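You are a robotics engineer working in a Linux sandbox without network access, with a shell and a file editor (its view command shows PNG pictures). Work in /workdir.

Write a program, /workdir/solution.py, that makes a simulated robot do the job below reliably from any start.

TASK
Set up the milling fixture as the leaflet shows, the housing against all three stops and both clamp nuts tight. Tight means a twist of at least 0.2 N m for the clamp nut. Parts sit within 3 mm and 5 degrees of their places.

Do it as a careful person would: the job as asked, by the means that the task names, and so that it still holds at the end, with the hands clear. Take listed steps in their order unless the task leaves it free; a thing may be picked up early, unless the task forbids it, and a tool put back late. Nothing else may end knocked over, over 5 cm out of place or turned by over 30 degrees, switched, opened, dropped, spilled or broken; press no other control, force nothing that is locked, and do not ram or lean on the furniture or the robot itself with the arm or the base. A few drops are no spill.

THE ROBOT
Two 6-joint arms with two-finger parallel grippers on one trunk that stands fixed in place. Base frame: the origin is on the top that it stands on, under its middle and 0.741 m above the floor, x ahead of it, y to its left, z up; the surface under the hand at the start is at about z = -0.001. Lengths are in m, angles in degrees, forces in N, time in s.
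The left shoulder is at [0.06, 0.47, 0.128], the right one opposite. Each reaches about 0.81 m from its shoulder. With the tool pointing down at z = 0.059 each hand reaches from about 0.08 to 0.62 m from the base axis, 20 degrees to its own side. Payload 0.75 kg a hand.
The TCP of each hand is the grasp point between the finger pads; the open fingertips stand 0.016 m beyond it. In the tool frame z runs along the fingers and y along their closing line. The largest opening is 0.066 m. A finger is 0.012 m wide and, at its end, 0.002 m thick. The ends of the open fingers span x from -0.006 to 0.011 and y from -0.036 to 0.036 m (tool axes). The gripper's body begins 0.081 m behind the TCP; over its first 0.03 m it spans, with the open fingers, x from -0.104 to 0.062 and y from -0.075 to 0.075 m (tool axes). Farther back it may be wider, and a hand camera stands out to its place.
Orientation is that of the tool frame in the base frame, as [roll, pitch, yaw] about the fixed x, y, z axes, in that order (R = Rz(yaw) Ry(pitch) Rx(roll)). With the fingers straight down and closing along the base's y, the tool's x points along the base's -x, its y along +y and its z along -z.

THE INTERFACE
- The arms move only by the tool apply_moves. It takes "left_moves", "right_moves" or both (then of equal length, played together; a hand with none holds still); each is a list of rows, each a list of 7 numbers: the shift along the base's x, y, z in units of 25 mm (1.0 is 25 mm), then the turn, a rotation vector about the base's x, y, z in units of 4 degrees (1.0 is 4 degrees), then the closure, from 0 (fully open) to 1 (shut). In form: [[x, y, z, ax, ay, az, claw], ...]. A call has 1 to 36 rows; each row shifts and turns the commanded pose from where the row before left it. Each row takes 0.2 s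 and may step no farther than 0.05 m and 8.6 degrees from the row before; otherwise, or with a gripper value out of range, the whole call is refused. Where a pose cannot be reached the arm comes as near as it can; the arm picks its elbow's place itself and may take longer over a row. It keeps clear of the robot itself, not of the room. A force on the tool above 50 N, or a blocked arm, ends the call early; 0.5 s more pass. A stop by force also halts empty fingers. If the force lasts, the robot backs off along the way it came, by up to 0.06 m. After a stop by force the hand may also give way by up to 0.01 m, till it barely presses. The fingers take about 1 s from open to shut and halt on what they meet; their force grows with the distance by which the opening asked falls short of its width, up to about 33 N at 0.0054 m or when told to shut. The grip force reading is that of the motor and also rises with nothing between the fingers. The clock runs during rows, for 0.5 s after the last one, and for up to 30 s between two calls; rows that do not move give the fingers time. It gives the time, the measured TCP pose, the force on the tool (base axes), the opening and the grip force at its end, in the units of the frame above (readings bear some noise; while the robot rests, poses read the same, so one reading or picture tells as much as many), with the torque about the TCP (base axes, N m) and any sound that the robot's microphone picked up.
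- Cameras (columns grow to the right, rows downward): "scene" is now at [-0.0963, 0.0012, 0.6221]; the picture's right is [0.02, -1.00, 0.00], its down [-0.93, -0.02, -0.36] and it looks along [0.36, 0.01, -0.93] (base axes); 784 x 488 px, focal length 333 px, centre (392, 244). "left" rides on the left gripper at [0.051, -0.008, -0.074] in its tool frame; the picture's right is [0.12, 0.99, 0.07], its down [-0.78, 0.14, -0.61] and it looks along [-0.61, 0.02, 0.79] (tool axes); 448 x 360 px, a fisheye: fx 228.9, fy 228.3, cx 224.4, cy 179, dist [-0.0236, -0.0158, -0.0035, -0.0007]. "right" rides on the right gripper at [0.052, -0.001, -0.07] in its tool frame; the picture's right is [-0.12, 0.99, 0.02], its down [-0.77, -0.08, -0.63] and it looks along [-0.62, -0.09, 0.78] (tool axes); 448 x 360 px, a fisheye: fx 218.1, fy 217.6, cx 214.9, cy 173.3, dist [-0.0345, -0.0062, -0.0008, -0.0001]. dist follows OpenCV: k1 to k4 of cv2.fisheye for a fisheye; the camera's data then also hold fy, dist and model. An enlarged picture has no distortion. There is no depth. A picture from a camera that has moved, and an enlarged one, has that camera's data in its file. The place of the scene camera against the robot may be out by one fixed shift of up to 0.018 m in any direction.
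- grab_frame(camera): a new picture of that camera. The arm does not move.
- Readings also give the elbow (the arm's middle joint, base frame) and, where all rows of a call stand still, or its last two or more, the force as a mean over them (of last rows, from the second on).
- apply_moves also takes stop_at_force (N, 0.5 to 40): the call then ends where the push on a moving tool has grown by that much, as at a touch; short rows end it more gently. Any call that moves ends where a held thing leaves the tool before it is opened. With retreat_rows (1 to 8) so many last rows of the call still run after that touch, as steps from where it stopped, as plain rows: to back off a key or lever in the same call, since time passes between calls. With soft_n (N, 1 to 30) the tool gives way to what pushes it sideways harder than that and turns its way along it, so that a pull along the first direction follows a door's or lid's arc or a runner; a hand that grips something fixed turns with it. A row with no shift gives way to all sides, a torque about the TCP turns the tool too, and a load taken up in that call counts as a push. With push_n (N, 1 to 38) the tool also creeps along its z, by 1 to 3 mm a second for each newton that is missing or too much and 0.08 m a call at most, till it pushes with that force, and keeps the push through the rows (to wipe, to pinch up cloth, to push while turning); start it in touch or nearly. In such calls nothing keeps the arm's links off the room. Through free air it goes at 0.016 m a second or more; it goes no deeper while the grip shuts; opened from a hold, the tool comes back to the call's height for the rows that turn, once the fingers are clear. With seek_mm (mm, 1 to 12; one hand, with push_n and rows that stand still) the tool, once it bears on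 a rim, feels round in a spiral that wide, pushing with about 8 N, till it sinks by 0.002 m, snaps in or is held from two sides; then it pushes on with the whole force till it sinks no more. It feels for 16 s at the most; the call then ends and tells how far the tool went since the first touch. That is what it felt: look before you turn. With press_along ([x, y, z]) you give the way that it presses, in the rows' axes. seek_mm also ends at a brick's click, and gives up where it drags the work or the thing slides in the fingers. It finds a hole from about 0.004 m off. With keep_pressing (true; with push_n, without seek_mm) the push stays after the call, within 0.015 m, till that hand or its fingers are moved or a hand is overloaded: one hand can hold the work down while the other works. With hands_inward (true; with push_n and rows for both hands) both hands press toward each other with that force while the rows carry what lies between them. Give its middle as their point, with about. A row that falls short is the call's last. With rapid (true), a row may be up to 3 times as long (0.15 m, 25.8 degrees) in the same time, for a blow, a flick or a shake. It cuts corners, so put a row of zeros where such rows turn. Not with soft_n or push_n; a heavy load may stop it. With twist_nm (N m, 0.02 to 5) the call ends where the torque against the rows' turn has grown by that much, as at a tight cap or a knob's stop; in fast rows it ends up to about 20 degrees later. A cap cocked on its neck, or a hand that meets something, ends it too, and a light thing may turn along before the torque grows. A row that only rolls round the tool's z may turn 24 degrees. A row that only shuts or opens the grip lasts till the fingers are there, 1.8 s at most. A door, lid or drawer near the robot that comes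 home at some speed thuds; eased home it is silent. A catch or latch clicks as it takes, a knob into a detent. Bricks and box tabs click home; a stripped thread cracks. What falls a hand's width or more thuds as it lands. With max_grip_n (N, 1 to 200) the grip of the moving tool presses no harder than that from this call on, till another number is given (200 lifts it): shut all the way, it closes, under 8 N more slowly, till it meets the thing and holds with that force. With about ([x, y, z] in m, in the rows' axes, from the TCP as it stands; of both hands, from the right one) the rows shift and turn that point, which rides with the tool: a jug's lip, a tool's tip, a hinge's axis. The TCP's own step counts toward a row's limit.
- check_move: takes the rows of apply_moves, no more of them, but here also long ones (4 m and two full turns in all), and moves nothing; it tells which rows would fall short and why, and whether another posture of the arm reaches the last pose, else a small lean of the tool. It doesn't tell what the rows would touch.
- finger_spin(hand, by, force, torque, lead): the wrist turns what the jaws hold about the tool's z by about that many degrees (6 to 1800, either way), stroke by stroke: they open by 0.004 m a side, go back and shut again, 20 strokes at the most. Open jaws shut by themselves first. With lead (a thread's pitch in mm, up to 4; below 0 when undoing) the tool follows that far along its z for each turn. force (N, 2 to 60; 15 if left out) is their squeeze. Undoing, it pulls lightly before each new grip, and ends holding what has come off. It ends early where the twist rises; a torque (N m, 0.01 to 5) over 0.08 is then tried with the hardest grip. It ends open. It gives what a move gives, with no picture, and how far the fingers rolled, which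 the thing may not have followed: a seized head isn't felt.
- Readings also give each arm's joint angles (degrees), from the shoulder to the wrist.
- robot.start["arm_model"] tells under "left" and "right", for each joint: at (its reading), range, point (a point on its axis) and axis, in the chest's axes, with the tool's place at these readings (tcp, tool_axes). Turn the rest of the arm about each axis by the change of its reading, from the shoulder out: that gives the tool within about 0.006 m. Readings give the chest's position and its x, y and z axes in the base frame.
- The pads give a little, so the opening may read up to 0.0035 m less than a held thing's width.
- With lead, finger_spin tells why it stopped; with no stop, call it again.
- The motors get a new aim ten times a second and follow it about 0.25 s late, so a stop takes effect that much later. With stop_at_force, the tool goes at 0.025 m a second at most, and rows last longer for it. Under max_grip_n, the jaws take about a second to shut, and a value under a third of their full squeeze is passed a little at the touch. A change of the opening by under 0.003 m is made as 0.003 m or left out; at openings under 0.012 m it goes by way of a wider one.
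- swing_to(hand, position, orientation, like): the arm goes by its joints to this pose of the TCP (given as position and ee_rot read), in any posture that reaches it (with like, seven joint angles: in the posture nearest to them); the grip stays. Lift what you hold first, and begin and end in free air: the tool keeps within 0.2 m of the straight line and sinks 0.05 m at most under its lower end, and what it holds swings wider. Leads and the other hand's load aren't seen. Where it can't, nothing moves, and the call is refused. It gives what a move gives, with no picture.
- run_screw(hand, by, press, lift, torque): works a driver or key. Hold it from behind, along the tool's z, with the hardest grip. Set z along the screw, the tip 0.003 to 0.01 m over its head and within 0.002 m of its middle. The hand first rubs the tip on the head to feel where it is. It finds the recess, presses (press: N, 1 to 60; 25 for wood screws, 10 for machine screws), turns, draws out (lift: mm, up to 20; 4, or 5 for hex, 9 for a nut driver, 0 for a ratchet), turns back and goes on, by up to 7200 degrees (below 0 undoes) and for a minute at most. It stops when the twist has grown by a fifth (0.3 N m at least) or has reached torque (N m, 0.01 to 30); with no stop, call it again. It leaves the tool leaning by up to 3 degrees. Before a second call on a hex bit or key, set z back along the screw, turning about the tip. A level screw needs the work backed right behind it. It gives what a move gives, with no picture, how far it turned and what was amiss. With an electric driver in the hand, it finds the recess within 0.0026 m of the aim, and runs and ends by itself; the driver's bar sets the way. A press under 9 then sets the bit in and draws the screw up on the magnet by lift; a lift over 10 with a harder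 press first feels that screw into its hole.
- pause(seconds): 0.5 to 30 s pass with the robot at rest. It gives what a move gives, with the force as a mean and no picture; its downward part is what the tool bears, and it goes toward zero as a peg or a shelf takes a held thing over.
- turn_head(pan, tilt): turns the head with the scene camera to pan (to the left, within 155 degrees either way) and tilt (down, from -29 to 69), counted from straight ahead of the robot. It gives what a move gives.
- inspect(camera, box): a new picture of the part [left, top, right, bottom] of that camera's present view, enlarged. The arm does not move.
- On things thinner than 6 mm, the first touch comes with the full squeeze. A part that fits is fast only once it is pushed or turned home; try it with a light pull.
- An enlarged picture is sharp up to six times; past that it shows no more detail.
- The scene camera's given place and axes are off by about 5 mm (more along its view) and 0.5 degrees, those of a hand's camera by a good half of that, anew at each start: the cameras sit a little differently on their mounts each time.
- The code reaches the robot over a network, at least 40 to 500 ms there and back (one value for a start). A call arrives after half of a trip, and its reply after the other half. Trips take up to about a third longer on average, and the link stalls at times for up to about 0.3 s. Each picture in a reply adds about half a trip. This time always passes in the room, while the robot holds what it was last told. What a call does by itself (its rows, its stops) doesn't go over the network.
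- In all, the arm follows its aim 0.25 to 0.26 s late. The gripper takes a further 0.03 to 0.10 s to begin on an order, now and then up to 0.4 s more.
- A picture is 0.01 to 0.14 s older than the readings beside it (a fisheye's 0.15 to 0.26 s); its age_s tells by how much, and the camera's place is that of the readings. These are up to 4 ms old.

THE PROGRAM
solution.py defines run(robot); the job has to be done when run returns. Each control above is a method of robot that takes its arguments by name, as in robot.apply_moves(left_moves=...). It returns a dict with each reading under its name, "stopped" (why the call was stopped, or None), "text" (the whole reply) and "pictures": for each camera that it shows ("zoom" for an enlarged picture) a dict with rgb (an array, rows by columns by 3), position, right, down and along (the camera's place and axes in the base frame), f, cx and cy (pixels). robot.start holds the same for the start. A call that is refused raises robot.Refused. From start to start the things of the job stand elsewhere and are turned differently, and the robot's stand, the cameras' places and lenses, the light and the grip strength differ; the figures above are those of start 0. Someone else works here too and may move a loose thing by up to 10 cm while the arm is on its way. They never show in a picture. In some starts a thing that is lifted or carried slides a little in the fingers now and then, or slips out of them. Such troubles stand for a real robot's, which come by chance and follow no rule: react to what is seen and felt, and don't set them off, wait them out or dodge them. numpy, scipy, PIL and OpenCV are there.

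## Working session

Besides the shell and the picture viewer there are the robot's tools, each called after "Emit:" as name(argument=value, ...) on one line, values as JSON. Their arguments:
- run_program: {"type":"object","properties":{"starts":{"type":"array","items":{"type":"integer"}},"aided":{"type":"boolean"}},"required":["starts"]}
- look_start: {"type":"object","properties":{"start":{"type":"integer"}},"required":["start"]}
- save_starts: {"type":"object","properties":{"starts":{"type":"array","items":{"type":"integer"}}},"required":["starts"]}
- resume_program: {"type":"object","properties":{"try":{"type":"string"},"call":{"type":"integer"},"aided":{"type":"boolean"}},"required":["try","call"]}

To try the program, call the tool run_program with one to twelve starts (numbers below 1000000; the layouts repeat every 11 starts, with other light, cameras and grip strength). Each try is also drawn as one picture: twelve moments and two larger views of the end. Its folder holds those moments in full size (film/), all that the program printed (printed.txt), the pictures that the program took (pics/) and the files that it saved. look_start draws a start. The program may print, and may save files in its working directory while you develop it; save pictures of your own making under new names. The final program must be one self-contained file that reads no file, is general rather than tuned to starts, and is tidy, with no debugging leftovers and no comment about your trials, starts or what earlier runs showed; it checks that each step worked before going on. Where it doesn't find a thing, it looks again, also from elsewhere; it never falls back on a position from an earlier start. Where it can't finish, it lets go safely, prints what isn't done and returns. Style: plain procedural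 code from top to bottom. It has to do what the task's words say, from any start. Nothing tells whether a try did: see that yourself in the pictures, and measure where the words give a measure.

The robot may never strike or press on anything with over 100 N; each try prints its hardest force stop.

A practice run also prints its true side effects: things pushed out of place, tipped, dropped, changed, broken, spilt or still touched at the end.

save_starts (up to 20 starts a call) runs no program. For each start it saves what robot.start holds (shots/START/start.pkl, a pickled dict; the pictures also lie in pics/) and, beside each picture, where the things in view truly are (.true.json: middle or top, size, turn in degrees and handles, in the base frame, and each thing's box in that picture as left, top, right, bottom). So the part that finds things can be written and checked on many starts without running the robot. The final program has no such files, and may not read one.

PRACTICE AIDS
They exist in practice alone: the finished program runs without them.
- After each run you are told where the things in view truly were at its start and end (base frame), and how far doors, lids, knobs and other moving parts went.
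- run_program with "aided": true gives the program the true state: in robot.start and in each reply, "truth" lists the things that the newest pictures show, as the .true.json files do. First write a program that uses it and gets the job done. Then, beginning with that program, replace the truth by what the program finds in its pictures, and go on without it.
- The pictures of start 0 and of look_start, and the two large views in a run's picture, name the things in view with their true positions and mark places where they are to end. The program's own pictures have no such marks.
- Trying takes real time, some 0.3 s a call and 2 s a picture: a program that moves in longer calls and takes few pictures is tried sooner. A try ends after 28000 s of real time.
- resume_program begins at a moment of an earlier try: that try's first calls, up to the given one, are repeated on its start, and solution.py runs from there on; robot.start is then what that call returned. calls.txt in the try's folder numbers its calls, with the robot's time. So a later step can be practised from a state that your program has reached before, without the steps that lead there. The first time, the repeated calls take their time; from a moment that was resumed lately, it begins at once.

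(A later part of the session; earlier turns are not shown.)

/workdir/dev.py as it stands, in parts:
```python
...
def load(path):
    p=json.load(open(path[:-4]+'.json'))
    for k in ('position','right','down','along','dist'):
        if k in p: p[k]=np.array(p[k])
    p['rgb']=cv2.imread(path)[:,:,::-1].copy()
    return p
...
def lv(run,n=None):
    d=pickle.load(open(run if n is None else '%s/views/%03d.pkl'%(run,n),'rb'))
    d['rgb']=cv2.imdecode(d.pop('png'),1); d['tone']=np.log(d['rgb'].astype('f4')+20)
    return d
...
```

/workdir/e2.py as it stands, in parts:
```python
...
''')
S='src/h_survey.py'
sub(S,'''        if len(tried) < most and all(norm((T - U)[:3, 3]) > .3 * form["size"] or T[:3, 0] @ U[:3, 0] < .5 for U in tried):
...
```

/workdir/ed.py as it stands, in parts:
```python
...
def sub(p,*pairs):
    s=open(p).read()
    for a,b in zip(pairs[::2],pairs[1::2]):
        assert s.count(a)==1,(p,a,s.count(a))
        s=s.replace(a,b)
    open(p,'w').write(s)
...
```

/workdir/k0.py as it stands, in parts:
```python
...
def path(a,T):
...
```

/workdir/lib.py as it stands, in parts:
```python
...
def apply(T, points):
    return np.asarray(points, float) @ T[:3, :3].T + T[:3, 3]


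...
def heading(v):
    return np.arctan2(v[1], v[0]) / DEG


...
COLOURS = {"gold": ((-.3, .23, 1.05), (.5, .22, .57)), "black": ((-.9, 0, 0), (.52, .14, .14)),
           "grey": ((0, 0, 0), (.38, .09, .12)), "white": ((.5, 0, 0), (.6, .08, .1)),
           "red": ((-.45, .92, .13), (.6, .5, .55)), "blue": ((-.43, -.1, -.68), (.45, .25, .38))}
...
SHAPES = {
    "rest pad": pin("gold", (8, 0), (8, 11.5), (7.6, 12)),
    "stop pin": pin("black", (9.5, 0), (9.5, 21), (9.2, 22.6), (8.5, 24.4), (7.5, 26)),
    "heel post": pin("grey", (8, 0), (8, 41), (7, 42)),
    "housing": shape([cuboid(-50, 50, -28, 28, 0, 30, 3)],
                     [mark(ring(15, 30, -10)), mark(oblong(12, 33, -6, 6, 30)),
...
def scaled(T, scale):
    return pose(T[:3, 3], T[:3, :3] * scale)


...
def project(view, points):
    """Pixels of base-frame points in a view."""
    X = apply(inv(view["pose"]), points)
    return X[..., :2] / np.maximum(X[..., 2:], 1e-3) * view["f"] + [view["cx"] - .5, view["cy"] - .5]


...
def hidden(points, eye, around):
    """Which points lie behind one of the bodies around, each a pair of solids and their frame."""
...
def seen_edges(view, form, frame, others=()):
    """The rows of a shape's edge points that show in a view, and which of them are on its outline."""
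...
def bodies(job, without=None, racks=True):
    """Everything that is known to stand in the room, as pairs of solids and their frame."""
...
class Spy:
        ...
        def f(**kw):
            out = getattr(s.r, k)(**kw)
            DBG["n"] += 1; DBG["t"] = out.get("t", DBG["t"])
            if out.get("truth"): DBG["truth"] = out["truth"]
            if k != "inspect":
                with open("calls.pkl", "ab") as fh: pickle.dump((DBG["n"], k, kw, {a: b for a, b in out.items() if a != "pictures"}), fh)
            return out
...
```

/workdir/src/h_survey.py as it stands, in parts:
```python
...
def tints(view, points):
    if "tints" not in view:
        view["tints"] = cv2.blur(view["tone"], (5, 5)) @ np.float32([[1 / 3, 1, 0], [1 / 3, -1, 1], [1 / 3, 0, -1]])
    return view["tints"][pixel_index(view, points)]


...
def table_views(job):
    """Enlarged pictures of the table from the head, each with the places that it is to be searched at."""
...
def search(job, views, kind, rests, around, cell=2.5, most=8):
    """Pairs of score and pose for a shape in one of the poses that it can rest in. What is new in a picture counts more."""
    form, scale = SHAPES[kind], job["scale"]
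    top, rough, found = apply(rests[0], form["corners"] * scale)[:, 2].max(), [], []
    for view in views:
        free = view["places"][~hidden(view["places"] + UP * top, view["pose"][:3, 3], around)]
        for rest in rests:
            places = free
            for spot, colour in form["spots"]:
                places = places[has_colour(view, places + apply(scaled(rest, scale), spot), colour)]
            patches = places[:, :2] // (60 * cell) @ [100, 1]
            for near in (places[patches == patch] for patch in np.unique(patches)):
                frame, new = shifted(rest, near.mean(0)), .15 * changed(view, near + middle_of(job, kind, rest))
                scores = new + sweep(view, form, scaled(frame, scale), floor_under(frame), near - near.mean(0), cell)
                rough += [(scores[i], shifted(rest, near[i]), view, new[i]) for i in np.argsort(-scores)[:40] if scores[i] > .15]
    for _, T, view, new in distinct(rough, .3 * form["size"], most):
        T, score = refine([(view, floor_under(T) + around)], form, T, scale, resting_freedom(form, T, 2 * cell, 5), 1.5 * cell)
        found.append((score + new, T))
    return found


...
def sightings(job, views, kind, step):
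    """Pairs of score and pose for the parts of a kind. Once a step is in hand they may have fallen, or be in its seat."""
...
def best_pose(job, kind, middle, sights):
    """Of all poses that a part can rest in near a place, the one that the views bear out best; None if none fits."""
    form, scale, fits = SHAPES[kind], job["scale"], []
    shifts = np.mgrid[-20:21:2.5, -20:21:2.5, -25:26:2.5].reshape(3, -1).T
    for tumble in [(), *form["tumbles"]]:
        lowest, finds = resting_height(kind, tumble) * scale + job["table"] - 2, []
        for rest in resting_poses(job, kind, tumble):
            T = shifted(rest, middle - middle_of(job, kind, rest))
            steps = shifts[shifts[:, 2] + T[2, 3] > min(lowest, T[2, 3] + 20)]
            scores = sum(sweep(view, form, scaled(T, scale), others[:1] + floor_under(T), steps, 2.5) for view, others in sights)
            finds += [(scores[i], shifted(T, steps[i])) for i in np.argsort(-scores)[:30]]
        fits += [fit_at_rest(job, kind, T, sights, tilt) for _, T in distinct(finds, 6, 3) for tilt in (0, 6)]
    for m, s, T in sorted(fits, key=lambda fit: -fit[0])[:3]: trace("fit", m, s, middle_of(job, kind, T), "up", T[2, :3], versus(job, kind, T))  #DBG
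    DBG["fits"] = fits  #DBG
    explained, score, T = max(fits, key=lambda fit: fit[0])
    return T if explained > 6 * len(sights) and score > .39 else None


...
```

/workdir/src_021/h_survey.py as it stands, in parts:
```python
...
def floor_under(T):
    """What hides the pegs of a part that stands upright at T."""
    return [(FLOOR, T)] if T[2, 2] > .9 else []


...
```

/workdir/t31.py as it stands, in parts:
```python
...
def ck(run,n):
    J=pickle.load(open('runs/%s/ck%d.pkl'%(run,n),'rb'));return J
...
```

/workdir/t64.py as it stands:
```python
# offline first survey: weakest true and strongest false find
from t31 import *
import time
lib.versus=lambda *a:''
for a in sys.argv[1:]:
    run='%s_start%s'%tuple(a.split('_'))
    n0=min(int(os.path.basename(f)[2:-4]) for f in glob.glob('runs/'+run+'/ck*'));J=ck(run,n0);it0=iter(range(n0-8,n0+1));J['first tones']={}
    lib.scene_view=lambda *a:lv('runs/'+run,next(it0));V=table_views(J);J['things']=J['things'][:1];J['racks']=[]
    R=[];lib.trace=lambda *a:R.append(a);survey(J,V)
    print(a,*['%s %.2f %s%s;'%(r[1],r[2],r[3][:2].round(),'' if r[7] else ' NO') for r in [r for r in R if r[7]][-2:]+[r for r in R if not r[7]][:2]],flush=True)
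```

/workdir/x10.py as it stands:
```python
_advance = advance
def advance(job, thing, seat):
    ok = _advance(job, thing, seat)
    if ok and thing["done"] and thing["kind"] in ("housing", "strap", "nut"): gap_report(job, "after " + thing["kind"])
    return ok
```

```bash
cd /workdir && python3 - <<'E'
from ed import sub
sub('src/h_survey.py','''        found.append((score + new, T))
''','''        shown, whole = (len(seen_edges(view, form, scaled(T, scale), floor_under(T) + others)[0]) for others in (around, []))
        found.append((score * min(1, 1.3 * shown / max(whole, 1)) + new, T))
''')
E
python3 build.py x10.py >/dev/null; time python3 t64.py 034_39 034_44 033_27 033_29 033_31 034_42; cat src/c_arm.py
```

```text
034_39 heel post 0.54 [ 326. -189.]; rest pad 0.48 [160. 233.]; strap 0.36 [-141.  526.] NO; strap 0.34 [-141.  435.] NO;
034_44 rest pad 0.48 [217. 248.]; setting block 0.35 [320. -26.]; strap 0.47 [-116. -369.] NO; rest pad 0.35 [228. 222.] NO;
033_27 rest pad 0.51 [142. 272.]; rest pad 0.48 [154. 321.]; strap 0.58 [-116. -370.] NO; strap 0.41 [-131.   52.] NO;
033_29 setting block 0.56 [ 308. -478.]; housing 0.55 [ 143. -316.]; strap 0.51 [-113. -370.] NO; strap 0.46 [-115. -370.] NO;
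033_31 heel post 0.52 [ 312. -180.]; rest pad 0.48 [218. 296.]; strap 0.51 [-112. -370.] NO; strap 0.49 [-113. -370.] NO;
034_42 housing 0.56 [ 200. -307.]; heel post 0.50 [ 311. -180.]; strap 0.52 [-112. -370.] NO; strap 0.48 [-114. -370.] NO;
# ---------------------------------------------------------------- the arms

# Joints: waist, shoulder from the vertical, elbow from straight, forearm roll, wrist pitch, wrist roll.
JOINT_LOW = np.array([-150, -80, 22, -100, 14, -170])
JOINT_HIGH = np.array([150, 78, 160, 100, 120, 170])
ELBOW_BACK = np.array([-78, 0, 300])
# Spread of an arm's errors: joint zeros, joint flex per N m, place of its foot, seat of its camera.
ERROR_SPREAD = np.array([3, 2, 2, 4, 3, 3, 0, .08, .15, .3, .4, 0,
                         3, 3, 3, .3, .3, .1, 3.5, 3, 4.5, .35, .35, .35])


def forward(arm, q):
    waist = rot_z(q[0])
    forearm = waist @ rot_y(q[1] + q[2])
    tool = forearm @ rot_z(q[3]) @ rot_y(q[4]) @ rot_z(q[5])
    links = np.column_stack([(waist @ rot_y(q[1]))[:, 2], forearm[:, 2], tool[:, 2]])
    return pose(arm["shoulder"] + links @ arm["links"], tool)


def inverse(arm, T):
    upper, fore, hand = arm["links"]
    wrist = T[:3, 3] - hand * T[:3, 2] - arm["shoulder"]
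    elbow = np.arccos(np.clip((wrist @ wrist - upper ** 2 - fore ** 2) / (2 * upper * fore), -1, 1))
    lean = np.arctan2(norm(wrist[:2]), wrist[2]) - np.arctan2(fore * np.sin(elbow), upper + fore * np.cos(elbow))
    M = (rot_z(heading(wrist)) @ rot_y((lean + elbow) / DEG)).T @ T[:3, :3]
    return np.array([heading(wrist) * DEG, lean, elbow, np.arctan2(M[1, 2], M[0, 2]),
                     np.arccos(np.clip(M[2, 2], -1, 1)), np.arctan2(M[2, 1], -M[2, 0])]) / DEG


def weight_torques(q):
    """Rough torque of the arm's own weight on each joint, in N m."""
    forearm = rot_y(q[1] + q[2])
    rolled = forearm @ rot_z(q[3])
    hand = (rolled @ rot_y(q[4]))[:, 2]
    wrist = 0.8 * np.array([-hand[1], hand[0], 0])
    elbow = wrist[1] + 4.0 * forearm[0, 2]
    return np.array([0, elbow + 6.5 * np.sin(q[1] * DEG), elbow, wrist @ forearm[:, 2], wrist @ rolled[:, 1], 0])


def true_pose(arm, q, errors):
    return from_vector(errors[12:18]) @ forward(arm, q + errors[:6] + errors[6:12] * weight_torques(q))


def joints_for(arm, T):
    """The joint readings at which the tool truly stands at T."""
    errors = arm["errors"]
    q = inverse(arm, inv(from_vector(errors[12:18])) @ T) - errors[:6]
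    q[5] = wrapped(q[5])
    return q - errors[6:12] * weight_torques(q)


def elbow_room(arm, q):
    """How far the back of the elbow is from the wall."""
    waist, shoulder = (q + arm["errors"][:6])[:2]
    return apply(inv(arm["wall"]), arm["shoulder"] + rot_z(waist) @ rot_y(shoulder) @ ELBOW_BACK)[1]


def leeway(arm, T, off_the_wall=10):
    """Roughly the degrees by which the arm at T stays within its joints' range and its elbow off the wall."""
    q = joints_for(arm, T)
    return min((q - JOINT_LOW).min(), (JOINT_HIGH - q).min(), (elbow_room(arm, q) - off_the_wall) / 5)


def tool_pose(arm):
    return true_pose(arm, arm["joints"], arm["errors"])


def camera_seat(arm):
    return from_vector(arm["errors"][18:]) @ arm["mount"]


def read_pose(reading, side):
    turn = Rotation.from_euler("xyz", reading[side + "_ee_rot"], degrees=True).as_matrix()
    return pose(np.array(reading[side + "_position"]) * 1000, turn)


def given_camera(picture):
    return pose(np.array(picture["position"]) * 1000, Rotation.from_matrix(
        np.column_stack([picture["right"], picture["down"], picture["along"]])).as_matrix())


def make_arm(robot, side):
    start = robot.start
    model = start["arm_model"][side]
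    points = np.array([model["point"][1], model["point"][3], model["point"][5], model["tcp"]]) * 1000
    arm = {"robot": robot, "side": side, "shoulder": points[0] + np.array(start["chest position"]) * 1000,
           "links": norm(np.diff(points, axis=0), axis=1), "errors": np.zeros(24), "claw": 0.0,
           "wall": pose((0, -590, 0)), "offset": np.zeros(6), "lens": start["pictures"][side],
           "sights": [], "fingertips seen": [], "held": None,
           "mount": inv(read_pose(start, side)) @ given_camera(start["pictures"][side])}
    take_reading(arm, start)
    arm["command"] = forward(arm, arm["joints"] - sag(arm["joints"]))
    return arm


def take_reading(arm, reply):
    side = arm["side"]
    arm["reply"] = reply
    arm["joints"] = inverse(arm, read_pose(reply, side))
    arm["width"] = reply[side + "_grip_width"] * 1000
    arm["force"] = np.array(reply[side + "_ft_force"])


def dead_band(q):
    """How far each joint's command may lead it before friction lets it move."""
    return np.array([.3, .15, .45, .1, .1, .2]) + np.array([0, .075, 0, 0, 0, 0]) * np.abs(weight_torques(q))


def sag(q):
    return np.array([0, .15, .12, .45, 1.15, 0]) * weight_torques(q)


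def strain(arm):
    """How far each joint's command leads it against friction and whatever the hand touches."""
    return inverse(arm, arm["command"]) - arm["joints"] + sag(arm["joints"]) - arm["offset"]


def rows_for(arm, commands):
    rows = []
    for last, T in zip([arm["command"], *commands], commands):
        turn = to_vector(pose(rotation=T[:3, :3] @ last[:3, :3].T))[3:]
        rows.append([float(v) for v in (*(T - last)[:3, 3] / 25, *turn / 4, arm["claw"])])
    return rows


def play(arm, commands, touching=False, **options):
    """Send commanded poses as rows. Tells whether all of them ran."""
    for first in range(0, len(commands), 36):
        rows = rows_for(arm, commands[first:first + 36])
        try:
            reply = arm["robot"].apply_moves(**{arm["side"] + "_moves": rows}, **options)
        except arm["robot"].Refused:
            log("STOP refused")  #DBG
            return False
        arm["command"] = commands[first + len(rows) - 1]
        take_reading(arm, reply)
        if "heard" in reply["text"]: log("HEARD", reply["text"].split("heard")[1][:60])  #DBG
        if "upper arm on something outside" in reply["text"]:
            arm["wall"] = arm["wall"] @ pose((0, np.clip(elbow_room(arm, arm["joints"]), 0, 30), 0))
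        if reply["stopped"] or "out of reach" in reply["text"]:
            log("STOP", arm["side"], reply["stopped"] or reply["text"].split("out of reach")[1][:150], arm["force"])  #DBG
            arm["command"] = read_pose(reply, arm["side"])
            return False
    if not touching:
        band = dead_band(arm["joints"])
        arm["offset"] += strain(arm) - np.clip(strain(arm), -band, band)
        if np.abs(arm["offset"]).max() > 3:
            log("RESYNC", arm["offset"])  #DBG
            arm["command"], arm["offset"] = forward(arm, inverse(arm, arm["command"]) - arm["offset"]), np.zeros(6)
    return True


def route(arm, start, goal, stride):
    """Poses from start to goal that go round the shoulder and keep the wrist within its range."""
    q0, q1 = inverse(arm, start), inverse(arm, goal)
    ends = [T[:3, 3] - arm["shoulder"] for T in (start, goal)]
    c0, c1 = (np.array([norm(p[:2]), heading(p), p[2]]) for p in ends)
    for count in itertools.count(max(1, int(norm(ends[1] - ends[0]) / stride))):
        poses = [start]
        for t in np.arange(1, count + 1) / count:
            reach, azimuth, height = c0 + (c1 - c0) * t
            poses.append(pose(arm["shoulder"] + rot_z(azimuth) @ [reach, 0, height],
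                              forward(arm, q0 + (q1 - q0) * t)[:3, :3]))
        steps = np.array([to_vector(inv(a) @ b) for a, b in zip(poses, poses[1:])])
        if norm(steps[:, :3], axis=1).max() <= stride and norm(steps[:, 3:], axis=1).max() <= 8.4:
            return poses[1:]


def move(arm, goals, stride=45, rest=0, **options):
    """Go through true tool poses, allowing for the sag and the friction of the joints, then rest for some rows."""
    q, command, slack, commands = arm["joints"], arm["command"], np.zeros(6), []
    for goal in goals:
        target = joints_for(arm, goal)
        slack = np.where(np.abs(target - q) > 0.05, np.sign(target - q) * dead_band(target), slack)
        end = forward(arm, target + arm["offset"] + slack - sag(target))
        commands += route(arm, command, end, stride)
        q, command = target, end
    return play(arm, commands + [command] * rest, **options)


def settle(arm, goal, tolerance, point=FINGERTIPS, sunk=99):
    """Correct till a point of the tool is where the goal has it, within a tolerance sideways and one in height.

    It also ends when the point has sunk by the given depth under its goal.
    """
    for attempt in range(10):
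        here = tool_pose(arm)
        miss = apply(goal, point) - apply(here, point)
        aside = miss + miss[2] * (apply(dipped(arm, here, 1), point) - apply(here, point))
        high = abs(miss[2]) / tolerance[1]
        if max(norm(aside[:2]) / tolerance[0], high) < 1 + attempt / 12 or miss[2] > sunk:
            trace("settled", attempt, aside[:2], miss[2], "tilt", to_vector(inv(here) @ goal)[3:])  #DBG
            return True
        turn = to_vector(inv(here) @ goal)[3:]
        turn = from_vector(np.r_[point, turn - np.clip(turn, -.5, .5)]) @ pose(-point)
        step = np.clip(.8 * (miss if high > .5 else aside), -8, 8)
        if attempt == 9 or arm["force"][2] > 12 and step[2] <= 0 or not move(arm, [shifted(here @ turn, step)]):
            log("not settled", attempt, miss, arm["force"])  #DBG
            return False


def dipped(arm, T, depth):
    """The pose lowered by the shoulder alone, so that the other joints stay where friction holds them."""
    q = joints_for(arm, T)
    q[1] += depth / norm((T[:3, 3] - arm["shoulder"])[:2]) / DEG
    return true_pose(arm, q, arm["errors"])


def set_opening(arm, width):
    arm["claw"] = float(np.clip(1 - width / WIDEST, 0, 1))
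    return play(arm, [arm["command"]], touching=True)


def pointing_down(position, yaw=0):
    return pose(position, rot_z(yaw) @ rot_y(180))


def parking_pose(arm):
    """High on the arm's own side, out of the scene camera's way."""
    return pointing_down([270, 0.85 * arm["shoulder"][1], 270])
real	1m5.526s
user	1m10.931s
sys	0m0.618s
```

```bash
cd /workdir && grep -n "shown, whole" -A2 src/h_survey.py; ps aux | grep t63 | head -3; cat t63.out; ls -la exam.pkl solution.py; cat t42.py; cat t31.py
```

```text
73:        shown, whole = (len(seen_edges(view, form, scaled(T, scale), floor_under(T) + others)[0]) for others in (around, []))
74-        found.append((score * min(1, 1.3 * shown / max(whole, 1)) + new, T))
75-    return found
agent    12313  0.0  0.0   4320  2652 ?        S    13:54   0:00 grep t63
done
-rw-r--r-- 1 agent agent 661978 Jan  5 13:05 exam.pkl
-rw-r--r-- 1 agent agent 104009 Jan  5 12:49 solution.py
# t42.py run_start:call ... : redo best_pose at an EXAMINE line, draw overlays -> v/a.png
from t31 import *
import re,time
lib.versus=lambda *a:''
def case(a):
    r,n=a.split(':');run='runs/%s_start%s'%tuple(r.split('_'))
    l=[l for l in open(run+'/log.txt') if l.startswith('[%s '%n) and 'EXAMINE' in l][0]
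    m=re.search(r'EXAMINE (\D+) \[(.*?)\] \[(.*?)\]',l);kind=m.group(1);mid=np.array(m.group(2).split(),float)
    V=[lv(run,int(k)) for k in m.group(3).split(',')]
    c=max(int(os.path.basename(f)[2:-4]) for f in glob.glob(run+'/ck*') if int(os.path.basename(f)[2:-4])<int(n))
    J=ck(run[5:],c);J.update(V[0]['job'])
    for x in J['arms']: x['held']=None
    S=[(v,[(fingers(v['width'],[FINGER_END,FINGER_ROOT]),v['tool']),*bodies(J)]) for v in V]
    return J,kind,mid,S
if __name__=='__main__':
  ims=[]
  for a in sys.argv[1:]:
    J,kind,mid,S=case(a);t0=time.time();lib.trace=lambda *a:None
    sc,T=best_pose(J,kind,mid,S);print(a,kind,'%.2f'%sc,middle_of(J,kind,T),T[2,:3],'%.0fs'%(time.time()-t0))
    for s in S:
        U,q=refine([s],SHAPES[kind],T,J['scale'],resting_freedom(SHAPES[kind],T,2,2),2);print('   own',(U-T)[:3,3],'%.2f'%q)
        e,_=seen_edges(s[0],SHAPES[kind],scaled(T,J['scale']),s[1])
        ims.append(dots(bgr(s[0],.6),project(s[0],apply(scaled(T,J['scale']),e[:,:3])),.6))
  mont(ims,'v/a.png',4)
from dev import *
import lib,sys
from lib import *
lib.log=lib.trace=lambda *a:print(*a)
def ck(run,n):
    J=pickle.load(open('runs/%s/ck%d.pkl'%(run,n),'rb'));return J
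lib.cramped=lambda j,h:0
if __name__=='__main__':
  J=ck('024_start24',592);print(J['plate'][:3,3],heading(J['plate'][:,0]),J['scale'])
  for t in J['things']:
    if t['kind'] in('nut','leaflet'): print(t['kind'],t['pose'][:3,3],heading(t['pose'][:,0]))
  for t in J['things']:
    if t['kind']=='nut':
        H=holds(J,t,t['pose'],LEANS);print({s:min([h['cost'] for h in H if h['manner'][0]==s and h['manner'][2]==0],default=None) for s in('left','right')})
  for st in stopovers(J,[t for t in J['things'] if t['kind']=='nut'][0]):
        T=seat_pose(J,st);H=holds(J,[t for t in J['things'] if t['kind']=='nut'][0],T,LEANS);print(T[:3,3],{(s,l):np.round(min([h['cost'] for h in H if h['manner'][0]==s and (h['manner'][2]==0 or l)],default=-1),1) for s in('left','right') for l in (0,1)})
  t=[t for t in J['things'] if t['kind']=='nut'][0]
  for x in range(60,381,20):
    row=''
    for y in range(160,-161,-20):
        T=pose((x,y,J['table']))
        room=min(distances(ring(16,5)+T[:3,3],*b).min() for b in bodies(J))
        if room<0: row+='   #';continue
        H=holds(J,t,T,[0]);c=sum(min([h['cost'] for h in H if h['manner'][0]==s],default=np.inf) for s in('left','right'))
        row+='%4.0f'%c if c<999 else '   .'
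    print(x,row)
```

```bash
cd /workdir && cat > t65.py <<'E'
import pickle,numpy as np,re
np.set_printoptions(precision=1,suppress=True)
out=pickle.load(open('exam.pkl','rb'))
print(len(out))
for tag,kind,mid,n,b,F in out:
    m,s,T,c,c1,c2=max(F,key=lambda f:f[0])
    tr=b.split('TRUE[')[1].split(']')[0] if 'TRUE[' in b else None
    d=np.linalg.norm(np.array(tr.split(),float)) if tr else -1
    print('%-12s %-13s n%d expl %5.1f sc %.2f vis %3d own %3d floor %3d  off %5.0f %s %s'%(tag,kind,n,m,s,c,c1,c2,d,T[:3,3].round(),'ACC' if m>6*n and s>.39 else ''))
E
python3 t65.py
```

```text
110
031_10:204   rest pad      n2 expl  44.7 sc 0.58 vis 192 own 204 floor 167  off     4 [147.  61.  32.] ACC
031_10:503   stop pin      n2 expl  34.1 sc 0.54 vis 179 own 243 floor 243  off     5 [249. 267.   4.] ACC
031_10:602   housing       n2 expl 193.2 sc 0.71 vis 528 own 528 floor 535  off     4 [ 258. -277.   -6.] ACC
031_10:622   housing       n2 expl 188.4 sc 0.70 vis 529 own 529 floor 535  off     4 [ 166. -273.   -6.] ACC
031_10:833   setting block n2 expl  91.2 sc 0.51 vis 572 own 572 floor 572  off     4 [ 352. -339.   28.] ACC
031_10:924   strap         n2 expl 109.9 sc 0.72 vis 293 own 293 floor 293  off     3 [  42. -257.   -6.] ACC
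031_10:1000  strap         n2 expl 108.9 sc 0.71 vis 302 own 302 floor 302  off     3 [ 245. -407.   -6.] ACC
031_10:1117  nut           n2 expl  45.1 sc 0.51 vis 273 own 273 floor 273  off     5 [ 69. 234.  10.] ACC
031_4:436    rest pad      n2 expl  47.1 sc 0.52 vis 279 own 279 floor 279  off    92 [256. 371.  11.] ACC
031_4:639    stop pin      n2 expl  38.9 sc 0.55 vis 188 own 223 floor 223  off    40 [ 277. -117.    9.] ACC
031_4:734    stop pin      n2 expl  38.8 sc 0.59 vis 189 own 189 floor 160  off    20 [ 307. -200.   32.] ACC
031_4:807    stop pin      n2 expl  49.1 sc 0.61 vis 187 own 187 floor 158  off    16 [302. 326.  31.] ACC
031_4:881    housing       n2 expl 186.5 sc 0.70 vis 535 own 535 floor 535  off    17 [ 202. -238.   -0.] ACC
031_4:940    housing       n2 expl 128.9 sc 0.64 vis 520 own 535 floor 535  off   267 [205.  25.  28.] ACC
031_4:982    heel post     n2 expl  40.1 sc 0.49 vis 283 own 283 floor 283  off    86 [228. 291.   7.] ACC
031_4:1078   heel post     n2 expl  71.9 sc 0.62 vis 264 own 264 floor 228  off    26 [288. 224.  31.] ACC
031_4:1146   setting block n2 expl  99.2 sc 0.60 vis 394 own 416 floor 394  off     2 [ 305. -251.   19.] ACC
031_4:1228   strap         n2 expl  80.3 sc 0.61 vis 304 own 304 floor 304  off   339 [157. 107.  21.] ACC
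031_4:1300   strap         n2 expl 110.7 sc 0.68 vis 331 own 331 floor 331  off    17 [  93. -210.    0.] ACC
031_4:1365   housing       n2 expl 115.7 sc 0.63 vis 474 own 535 floor 535  off   259 [196.  16.  27.] ACC
031_4:1424   strap         n2 expl  86.5 sc 0.71 vis 272 own 272 floor 272  off    98 [ 154. -154.   12.] ACC
031_4:1432   strap         n2 expl  89.0 sc 0.66 vis 281 own 311 floor 311  off   420 [146. 200.  11.] ACC
031_6:550    housing       n2 expl 136.5 sc 0.62 vis 506 own 506 floor 506  off     5 [ 283. -327.    0.] ACC
031_6:882    setting block n2 expl 124.9 sc 0.58 vis 533 own 533 floor 533  off     8 [ 397. -538.   22.] ACC
031_6:976    strap         n2 expl 109.9 sc 0.68 vis 329 own 329 floor 329  off     4 [ 184. -296.    0.] ACC
031_6:1043   strap         n2 expl  90.4 sc 0.67 vis 277 own 281 floor 281  off     5 [ 205. -410.   13.] ACC
031_6:1125   strap         n2 expl  76.8 sc 0.63 vis 323 own 331 floor 331  off     4 [ 217. -129.   66.] ACC
031_6:1247   nut           n2 expl  40.3 sc 0.50 vis 274 own 274 floor 274  off   108 [ 33. 239.  16.] ACC
031_7:174    rest pad      n2 expl  46.6 sc 0.58 vis 203 own 203 floor 166  off     1 [179. -76.  29.] ACC
031_7:675    housing       n2 expl 179.9 sc 0.70 vis 510 own 521 floor 521  off     1 [ 141. -328.   -4.] ACC
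031_7:1201   setting block n2 expl 107.7 sc 0.61 vis 405 own 405 floor 375  off     2 [ 291. -483.   28.] ACC
031_7:1269   strap         n2 expl 129.2 sc 0.75 vis 318 own 318 floor 318  off     1 [   5. -218.   -5.] ACC
031_7:1317   strap         n2 expl  74.3 sc 0.57 vis 329 own 329 floor 329  off     1 [ 185. -519.   -5.] ACC
031_7:1361   strap         n2 expl  63.8 sc 0.54 vis 329 own 329 floor 329  off     1 [ 267. -572.   -5.] ACC
031_7:1534   nut           n2 expl  51.0 sc 0.53 vis 274 own 274 floor 274  off     0 [ 58. 248.  10.] ACC
031_8:282    rest pad      n2 expl  27.0 sc 0.51 vis 162 own 283 floor 283  off     3 [260. 250.   0.] ACC
031_8:749    housing       n2 expl 166.4 sc 0.68 vis 506 own 506 floor 506  off     4 [ 175. -210.   -8.] ACC
031_8:811    housing       n2 expl  86.0 sc 0.56 vis 495 own 507 floor 513  off     1 [199.  17.  23.] ACC
031_8:1069   setting block n2 expl  81.2 sc 0.49 vis 562 own 562 floor 562  off     9 [ 305. -557.    3.] ACC
031_8:1193   strap         n2 expl 118.6 sc 0.71 vis 329 own 329 floor 329  off     3 [   5. -142.   -9.] ACC
031_8:1266   strap         n2 expl  92.5 sc 0.63 vis 324 own 331 floor 331  off     5 [ 116. -323.   -8.] ACC
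031_8:1345   strap         n2 expl  -0.0 sc 0.29 vis 152 own 331 floor 331  off    98 [260. -24.   3.] 
031_8:1416   strap         n2 expl   0.0 sc 0.47 vis 117 own 329 floor 329  off   108 [266.  58.  -5.] 
031_8:1460   strap         n2 expl   0.4 sc 0.39 vis 220 own 271 floor 271  off    27 [219. -78.  50.] 
031_9:356    stop pin      n2 expl  32.8 sc 0.56 vis 190 own 190 floor 158  off     2 [179. 274.  25.] ACC
031_9:364    strap         n2 expl  85.7 sc 0.62 vis 318 own 318 floor 318  off     3 [  99. -244.   -6.] ACC
031_9:520    stop pin      n2 expl  39.8 sc 0.50 vis 256 own 256 floor 256  off     1 [ 72. 306.  22.] ACC
031_9:624    housing       n2 expl 172.4 sc 0.70 vis 492 own 492 floor 492  off     3 [ 210. -298.   -5.] ACC
031_9:706    heel post     n2 expl  42.8 sc 0.51 vis 261 own 261 floor 223  off     1 [114.  95.  27.] ACC
031_9:907    setting block n2 expl  56.6 sc 0.45 vis 551 own 551 floor 551  off     3 [ 301. -373.    5.] ACC
031_9:953    setting block n2 expl  19.3 sc 0.39 vis 519 own 519 floor 519  off     4 [ 302. -372.    4.] 
031_9:982    setting block n2 expl  14.0 sc 0.41 vis 585 own 585 floor 585  off     4 [ 301. -373.    5.] ACC
031_9:1072   setting block n2 expl  -0.0 sc 0.22 vis 204 own 415 floor 391  off   383 [168. -35.  35.] 
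031_9:1287   strap         n2 expl  92.6 sc 0.62 vis 344 own 344 floor 344  off     3 [  13. -325.   -6.] ACC
031_9:1301   strap         n2 expl   5.4 sc 0.37 vis 251 own 277 floor 277  off   243 [188. 298.   5.] 
031_9:1312   strap         n2 expl  -0.0 sc 0.21 vis 276 own 276 floor 276  off    35 [130.  27.  88.] 
031_9:1318   strap         n2 expl   2.4 sc 0.36 vis 249 own 277 floor 277  off   184 [156. 244.   5.] 
032_0:190    rest pad      n2 expl  29.1 sc 0.54 vis 190 own 246 floor 246  off     2 [ 94. 300.   6.] ACC
032_15:525   stop pin      n2 expl  41.8 sc 0.59 vis 175 own 190 floor 158  off     3 [200.  75.  33.] ACC
032_15:599   housing       n2 expl 167.3 sc 0.66 vis 535 own 535 floor 535  off     2 [ 189. -244.    0.] ACC
032_15:890   setting block n2 expl  67.7 sc 0.52 vis 504 own 504 floor 504  off     2 [ 297. -378.   10.] ACC
032_15:1021  strap         n2 expl 110.5 sc 0.68 vis 331 own 331 floor 331  off     3 [   8. -214.   -0.] ACC
032_15:1096  strap         n2 expl 100.8 sc 0.66 vis 322 own 322 floor 322  off     2 [  26. -243.   11.] ACC
032_15:1144  strap         n2 expl  86.9 sc 0.62 vis 322 own 322 floor 322  off     5 [ 171. -160.   11.] ACC
032_15:1192  strap         n2 expl  76.5 sc 0.60 vis 301 own 301 floor 301  off     3 [ 205. -195.   11.] ACC
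032_15:1221  strap         n2 expl  93.0 sc 0.68 vis 284 own 284 floor 284  off     2 [ 170. -228.   11.] ACC
032_15:1378  nut           n2 expl  81.2 sc 0.70 vis 229 own 229 floor 229  off     5 [ 36. 266.  -0.] ACC
032_15:1532  nut           n2 expl  87.5 sc 0.73 vis 231 own 231 floor 231  off     5 [  7. 257.  -0.] ACC
032_3:991    housing       n2 expl 171.3 sc 0.70 vis 492 own 492 floor 492  off     5 [ 231. -259.   -3.] ACC
032_3:1245   setting block n2 expl 157.0 sc 0.63 vis 565 own 565 floor 565  off     5 [ 157. -264.    8.] ACC
032_3:1348   strap         n2 expl 127.9 sc 0.73 vis 331 own 331 floor 331  off     4 [  29. -245.   -3.] ACC
032_3:1411   strap         n2 expl  96.9 sc 0.63 vis 342 own 342 floor 342  off     5 [ 219. -431.   -3.] ACC
032_3:1497   strap         n2 expl 106.3 sc 0.66 vis 342 own 342 floor 342  off     5 [ 215. -441.   -3.] ACC
032_3:1711   nut           n2 expl  45.1 sc 0.53 vis 253 own 259 floor 259  off     3 [65. 19. 11.] ACC
032_3:1843   nut           n2 expl  36.0 sc 0.49 vis 261 own 261 floor 261  off     2 [ 74. -26.  11.] ACC
032_3:2384   nut           n2 expl  84.1 sc 0.71 vis 232 own 232 floor 232  off     4 [283.  74.  -3.] ACC
032_5:203    rest pad      n2 expl  35.0 sc 0.56 vis 205 own 205 floor 205  off     3 [221. 309.   4.] ACC
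032_5:376    stop pin      n2 expl  27.2 sc 0.45 vis 258 own 258 floor 258  off     2 [ 98. 246.   6.] ACC
032_5:406    stop pin      n2 expl  29.6 sc 0.46 vis 257 own 257 floor 257  off     1 [ 76. 202.   5.] ACC
032_5:579    stop pin      n2 expl  33.0 sc 0.48 vis 248 own 248 floor 248  off     2 [235. 295.   6.] ACC
032_5:679    housing       n2 expl 147.1 sc 0.69 vis 489 own 489 floor 492  off     5 [ 204. -285.    7.] ACC
032_5:882    heel post     n2 expl  38.0 sc 0.49 vis 261 own 261 floor 226  off     3 [ 170. -136.   32.] ACC
032_5:888    setting block n2 expl 102.1 sc 0.63 vis 363 own 387 floor 363  off     7 [ 267. -416.   18.] ACC
032_5:968    setting block n2 expl 159.0 sc 0.64 vis 636 own 636 floor 636  off     6 [ 240. -333.   41.] ACC
032_5:1091   strap         n2 expl 116.0 sc 0.70 vis 331 own 331 floor 331  off     3 [  28. -196.   -4.] ACC
032_5:1166   strap         n2 expl 141.0 sc 0.77 vis 331 own 331 floor 331  off     5 [ -12. -310.   -4.] ACC
032_5:1303   nut           n2 expl  42.2 sc 0.50 vis 284 own 284 floor 284  off     1 [ -8. 327.  10.] ACC
032_5:1407   nut           n2 expl  24.7 sc 0.44 vis 263 own 263 floor 263  off     2 [ 70. 147.  10.] ACC
032_5:1581   nut           n2 expl  34.9 sc 0.48 vis 264 own 264 floor 264  off     4 [360.  90.  10.] ACC
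033_25:147   rest pad      n2 expl  38.8 sc 0.58 vis 168 own 204 floor 168  off    -1 [182. 296.  17.] ACC
033_25:376   housing       n2 expl 186.3 sc 0.72 vis 506 own 506 floor 506  off    -1 [ 222. -254.   -3.] ACC
033_25:555   strap         n2 expl 134.2 sc 0.77 vis 318 own 318 floor 318  off    -1 [  83. -246.   -3.] ACC
033_26:110   rest pad      n2 expl  74.7 sc 0.61 vis 280 own 280 floor 280  off    -1 [210.  84.  31.] ACC
033_29:217   stop pin      n2 expl  42.5 sc 0.67 vis 130 own 190 floor 160  off    -1 [159. 294.  14.] ACC
033_29:223   stop pin      n2 expl  56.1 sc 0.57 vis 254 own 254 floor 254  off    -1 [297. 124.   4.] ACC
033_30:834   nut           n2 expl  45.3 sc 0.54 vis 232 own 232 floor 232  off    -1 [323. -84.  -8.] ACC
033_34:441   setting block n2 expl  99.8 sc 0.58 vis 424 own 448 floor 424  off    -1 [ 368. -252.   13.] ACC
033_34:636   nut           n2 expl  68.8 sc 0.64 vis 234 own 234 floor 234  off    -1 [ -2. 326.  -8.] ACC
033_34:725   nut           n2 expl  84.9 sc 0.71 vis 234 own 234 floor 234  off    -1 [-74. 332.  -8.] ACC
034_37:789   nut           n2 expl  71.6 sc 0.65 vis 234 own 234 floor 234  off    -1 [ -2. 114.  -0.] ACC
034_39:493   strap         n2 expl  69.0 sc 0.57 vis 308 own 308 floor 308  off    -1 [ 143. -263.   12.] ACC
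034_39:678   strap         n2 expl  40.6 sc 0.60 vis 158 own 342 floor 342  off    -1 [77. 91. 12.] ACC
034_39:698   strap         n2 expl   9.3 sc 0.38 vis 308 own 308 floor 308  off    -1 [122.  -2.  65.] 
034_39:1053  strap         n2 expl  29.5 sc 0.53 vis 158 own 271 floor 271  off    -1 [76. 91. 12.] ACC
034_42:342   housing       n2 expl 187.1 sc 0.70 vis 535 own 535 floor 535  off    -1 [ 227. -392.   -5.] ACC
034_43:317   housing       n2 expl 172.9 sc 0.69 vis 506 own 506 floor 506  off    -1 [ 252. -215.   -7.] ACC
034_44:214   stop pin      n2 expl  54.5 sc 0.69 vis 160 own 188 floor 160  off    -1 [212. 349.  19.] ACC
034_44:220   stop pin      n2 expl  50.4 sc 0.52 vis 286 own 286 floor 286  off    -1 [213. 275.  27.] ACC
034_44:521   setting block n2 expl  81.6 sc 0.53 vis 450 own 450 floor 423  off    -1 [ 311. -301.   19.] ACC
034_44:582   strap         n2 expl 144.4 sc 0.78 vis 331 own 331 floor 331  off    -1 [ 125. -291.   -1.] ACC
```

```bash
cd /workdir && python3 - <<'E'
from ed import sub
sub('src/h_survey.py','''    return T if explained > 6 * len(sights) and score > .39 else None''','''    return T if explained > len(sights) * max(6, form["size"] / 3 - 9) and score > .39 else None''')
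E
python3 build.py x10.py >/dev/null
cat > t66.py <<'E'
from t31 import *
lib.versus=lambda *a:''
run='034_start44'
n0=min(int(os.path.basename(f)[2:-4]) for f in glob.glob('runs/'+run+'/ck*'));J=ck(run,n0);it0=iter(range(n0-8,n0+1));J['first tones']={}
lib.scene_view=lambda *a:lv('runs/'+run,next(it0));V=table_views(J)
p=np.array([314,-299,J['table']])
v=min(V,key=lambda v:norm(v['places'][:,:2]-p[:2],axis=1).min())
print(J['table'],J['scale'],[(t['kind'],t['pose'][:3,3].round(),round(heading(t['pose'][:,0]))) for t in J['things']])
for dx in range(-15,16,5):
    print([ (tints(v,np.array([p+[dx,dy,44]]))-v['grey'])[0].round(2).tolist() for dy in (-10,0,10)], hidden(np.array([p+[dx,0,47]]),v['pose'][:3,3],[b for b in bodies(J,racks=False)][:1]))
J['things']=J['things'][:1];J['racks']=[]
print([(round(s,2),T[:3,3].round(),round(heading(T[:,0]))) for s,T in sightings(J,V,'setting block',None)])
c=project(v,np.array([p+[0,0,30]]))[0].astype(int)
im=v['rgb'][max(0,c[1]-90):c[1]+90,max(0,c[0]-120):c[0]+120,::-1]
cv2.imwrite('v/a.png',cv2.resize(im,None,fx=3,fy=3))
E
python3 t66.py
```

```text
-1.3713519837700794 0.9612274380741324 [('leaflet', array([348., 144.,  -1.]), -90), ('strap', array([ 189., -348.,   -1.]), -121), ('nut', array([ 32., 280.,  -1.]), 0), ('strap', array([  55., -223.,   -1.]), -77), ('stop pin', array([123., 290.,  18.]), 0), ('stop pin', array([216., 297.,  18.]), 0), ('nut', array([ 36., 123.,  -1.]), 0), ('stop pin', array([214., 344.,  18.]), 0), ('heel post', array([ 307., -183.,   18.]), 0), ('heel post', array([ 309., -231.,   18.]), 0), ('housing', array([ 183., -216.,   -1.]), -73), ('rest pad', array([113., 243.,  18.]), 0), ('rest pad', array([132., 336.,  18.]), 0), ('rest pad', array([217., 248.,  18.]), 0), ('setting block', array([320.,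 -26.,  18.]), 174)]
[[-0.9200000166893005, 0.8399999737739563, 0.8600000143051147], [-0.75, 0.75, 0.6499999761581421], [-0.10000000149011612, 0.07999999821186066, 0.07000000029802322]] [False]
[[-0.5400000214576721, 0.699999988079071, 0.5799999833106995], [-0.7799999713897705, 0.7599999904632568, 0.5600000023841858], [-0.11999999731779099, 0.05000000074505806, 0.05999999865889549]] [False]
[[-0.8100000023841858, 1.0, 1.0299999713897705], [-0.6299999952316284, 0.6800000071525574, 0.44999998807907104], [-0.09000000357627869, 0.03999999910593033, 0.05999999865889549]] [False]
[[-0.8199999928474426, 0.9900000095367432, 1.059999942779541], [-0.5799999833106995, 0.7099999785423279, 0.5], [-0.14000000059604645, 0.07999999821186066, 0.10000000149011612]] [False]
[[-0.8399999737739563, 1.0, 1.059999942779541], [-0.41999998688697815, 0.5299999713897705, 0.4000000059604645], [-0.18000000715255737, 0.20000000298023224, 0.4300000071525574]] [False]
[[-0.5799999833106995, 0.800000011920929, 0.7699999809265137], [-0.029999999329447746, 0.30000001192092896, 0.4099999964237213], [0.20000000298023224, 0.17000000178813934, 0.41999998688697815]] [False]
[[0.17000000178813934, 0.1899999976158142, 0.46000000834465027], [0.1599999964237213, 0.17000000178813934, 0.4300000071525574], [0.23000000417232513, 0.17000000178813934, 0.4300000071525574]] [False]
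[(np.float64(0.21), array([ 305., -298.,   18.]), -5), (np.float64(0.35), array([320., -26.,  18.]), 174), (np.float64(0.29), array([323.,  -7.,  18.]), -4), (np.float64(0.26), array([ 307., -288.,   18.]), -91), (np.float64(0.26), array([ 320., -304.,   18.]), -172), (np.float64(0.22), array([329., -14.,  18.]), -83), (np.float64(0.23), array([360., 189.,  18.]), 158), (np.float64(0.28), array([ 313., -316.,   18.]), -90)]
```

View /workdir/v/a.png

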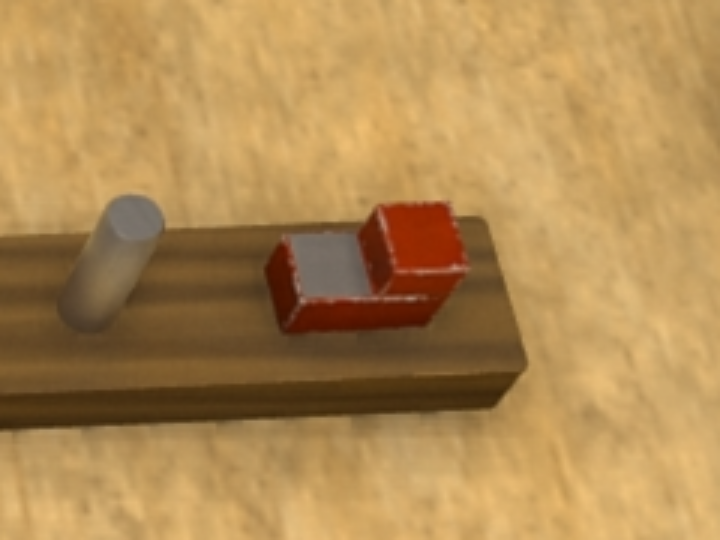

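```bash
cd /workdir && cat > t67.py <<'E'
from t31 import *
lib.versus=lambda *a:''
import collections
D=collections.defaultdict(list)
for d in sorted(glob.glob('runs/03[1234]_start*')):
    run=d[5:]
    try:
        n0=min(int(os.path.basename(f)[2:-4]) for f in glob.glob('runs/'+run+'/ck*'));J=ck(run,n0);it0=iter(range(n0-8,n0+1));J['first tones']={}
        lib.scene_view=lambda *a:lv('runs/'+run,next(it0));V=table_views(J)
    except Exception as e: print(run,'skip');continue
    for t in J['things'][1:]:
        v=min(V,key=lambda v:norm(v['places'][:,:2]-t['pose'][:2,3],axis=1).min())
        for spot,c in SHAPES[t['kind']]['spots']:
            D[t['kind'],c].append((tints(v,apply(scaled(t['pose'],J['scale']),[spot]))-v['grey'])[0])
np.set_printoptions(precision=2,suppress=True)
for (k,c),x in D.items():
    x=np.array(x);m,s=map(np.array,COLOURS[c]);print(k,c,len(x),'gate',m-s,m+s,'\n    min',x.min(0),'5%',np.percentile(x,5,axis=0),'95%',np.percentile(x,95,axis=0),'max',x.max(0))
E
python3 t67.py
```

```text
031_start10 skip
031_start4 skip
031_start6 skip
031_start7 skip
031_start8 skip
031_start9 skip
stop pin black 84 gate [-1.42 -0.14 -0.14] [-0.38  0.14  0.14] 
    min [-1.05 -0.01 -0.03] 5% [-0.99  0.   -0.03] 95% [-0.69  0.04  0.02] max [-0.65  0.05  0.03]
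nut white 168 gate [-0.1  -0.08 -0.1 ] [1.1  0.08 0.1 ] 
    min [ 0.05 -0.03 -0.06] 5% [ 0.19  0.   -0.02] 95% [0.66 0.02 0.02] max [0.72 0.05 0.04]
strap black 168 gate [-1.42 -0.14 -0.14] [-0.38  0.14  0.14] 
    min [-1.15 -0.02 -0.05] 5% [-1.04  0.   -0.04] 95% [-0.64  0.04  0.01] max [-0.59  0.04  0.04]
rest pad gold 84 gate [-0.8   0.01  0.48] [0.2  0.45 1.62] 
    min [-0.41  0.14  0.5 ] 5% [-0.38  0.17  0.63] 95% [-0.17  0.32  1.09] max [-0.12  0.32  1.25]
heel post grey 56 gate [-0.38 -0.09 -0.12] [0.38 0.09 0.12] 
    min [-0.21  0.01  0.  ] 5% [-0.19  0.01  0.02] 95% [0.2  0.03 0.05] max [0.24 0.03 0.05]
setting block red 28 gate [-1.05  0.42 -0.42] [0.15 1.42 0.68] 
    min [-0.82  0.36 -0.32] 5% [-0.77  0.87 -0.21] 95% [-0.4   1.16  0.52] max [-0.31  1.35  0.59]
housing blue 28 gate [-0.88 -0.35 -1.06] [ 0.02  0.15 -0.3 ] 
    min [-0.59 -0.26 -0.78] 5% [-0.55 -0.24 -0.76] 95% [-0.32  0.01 -0.56] max [-0.31  0.01 -0.52]
```

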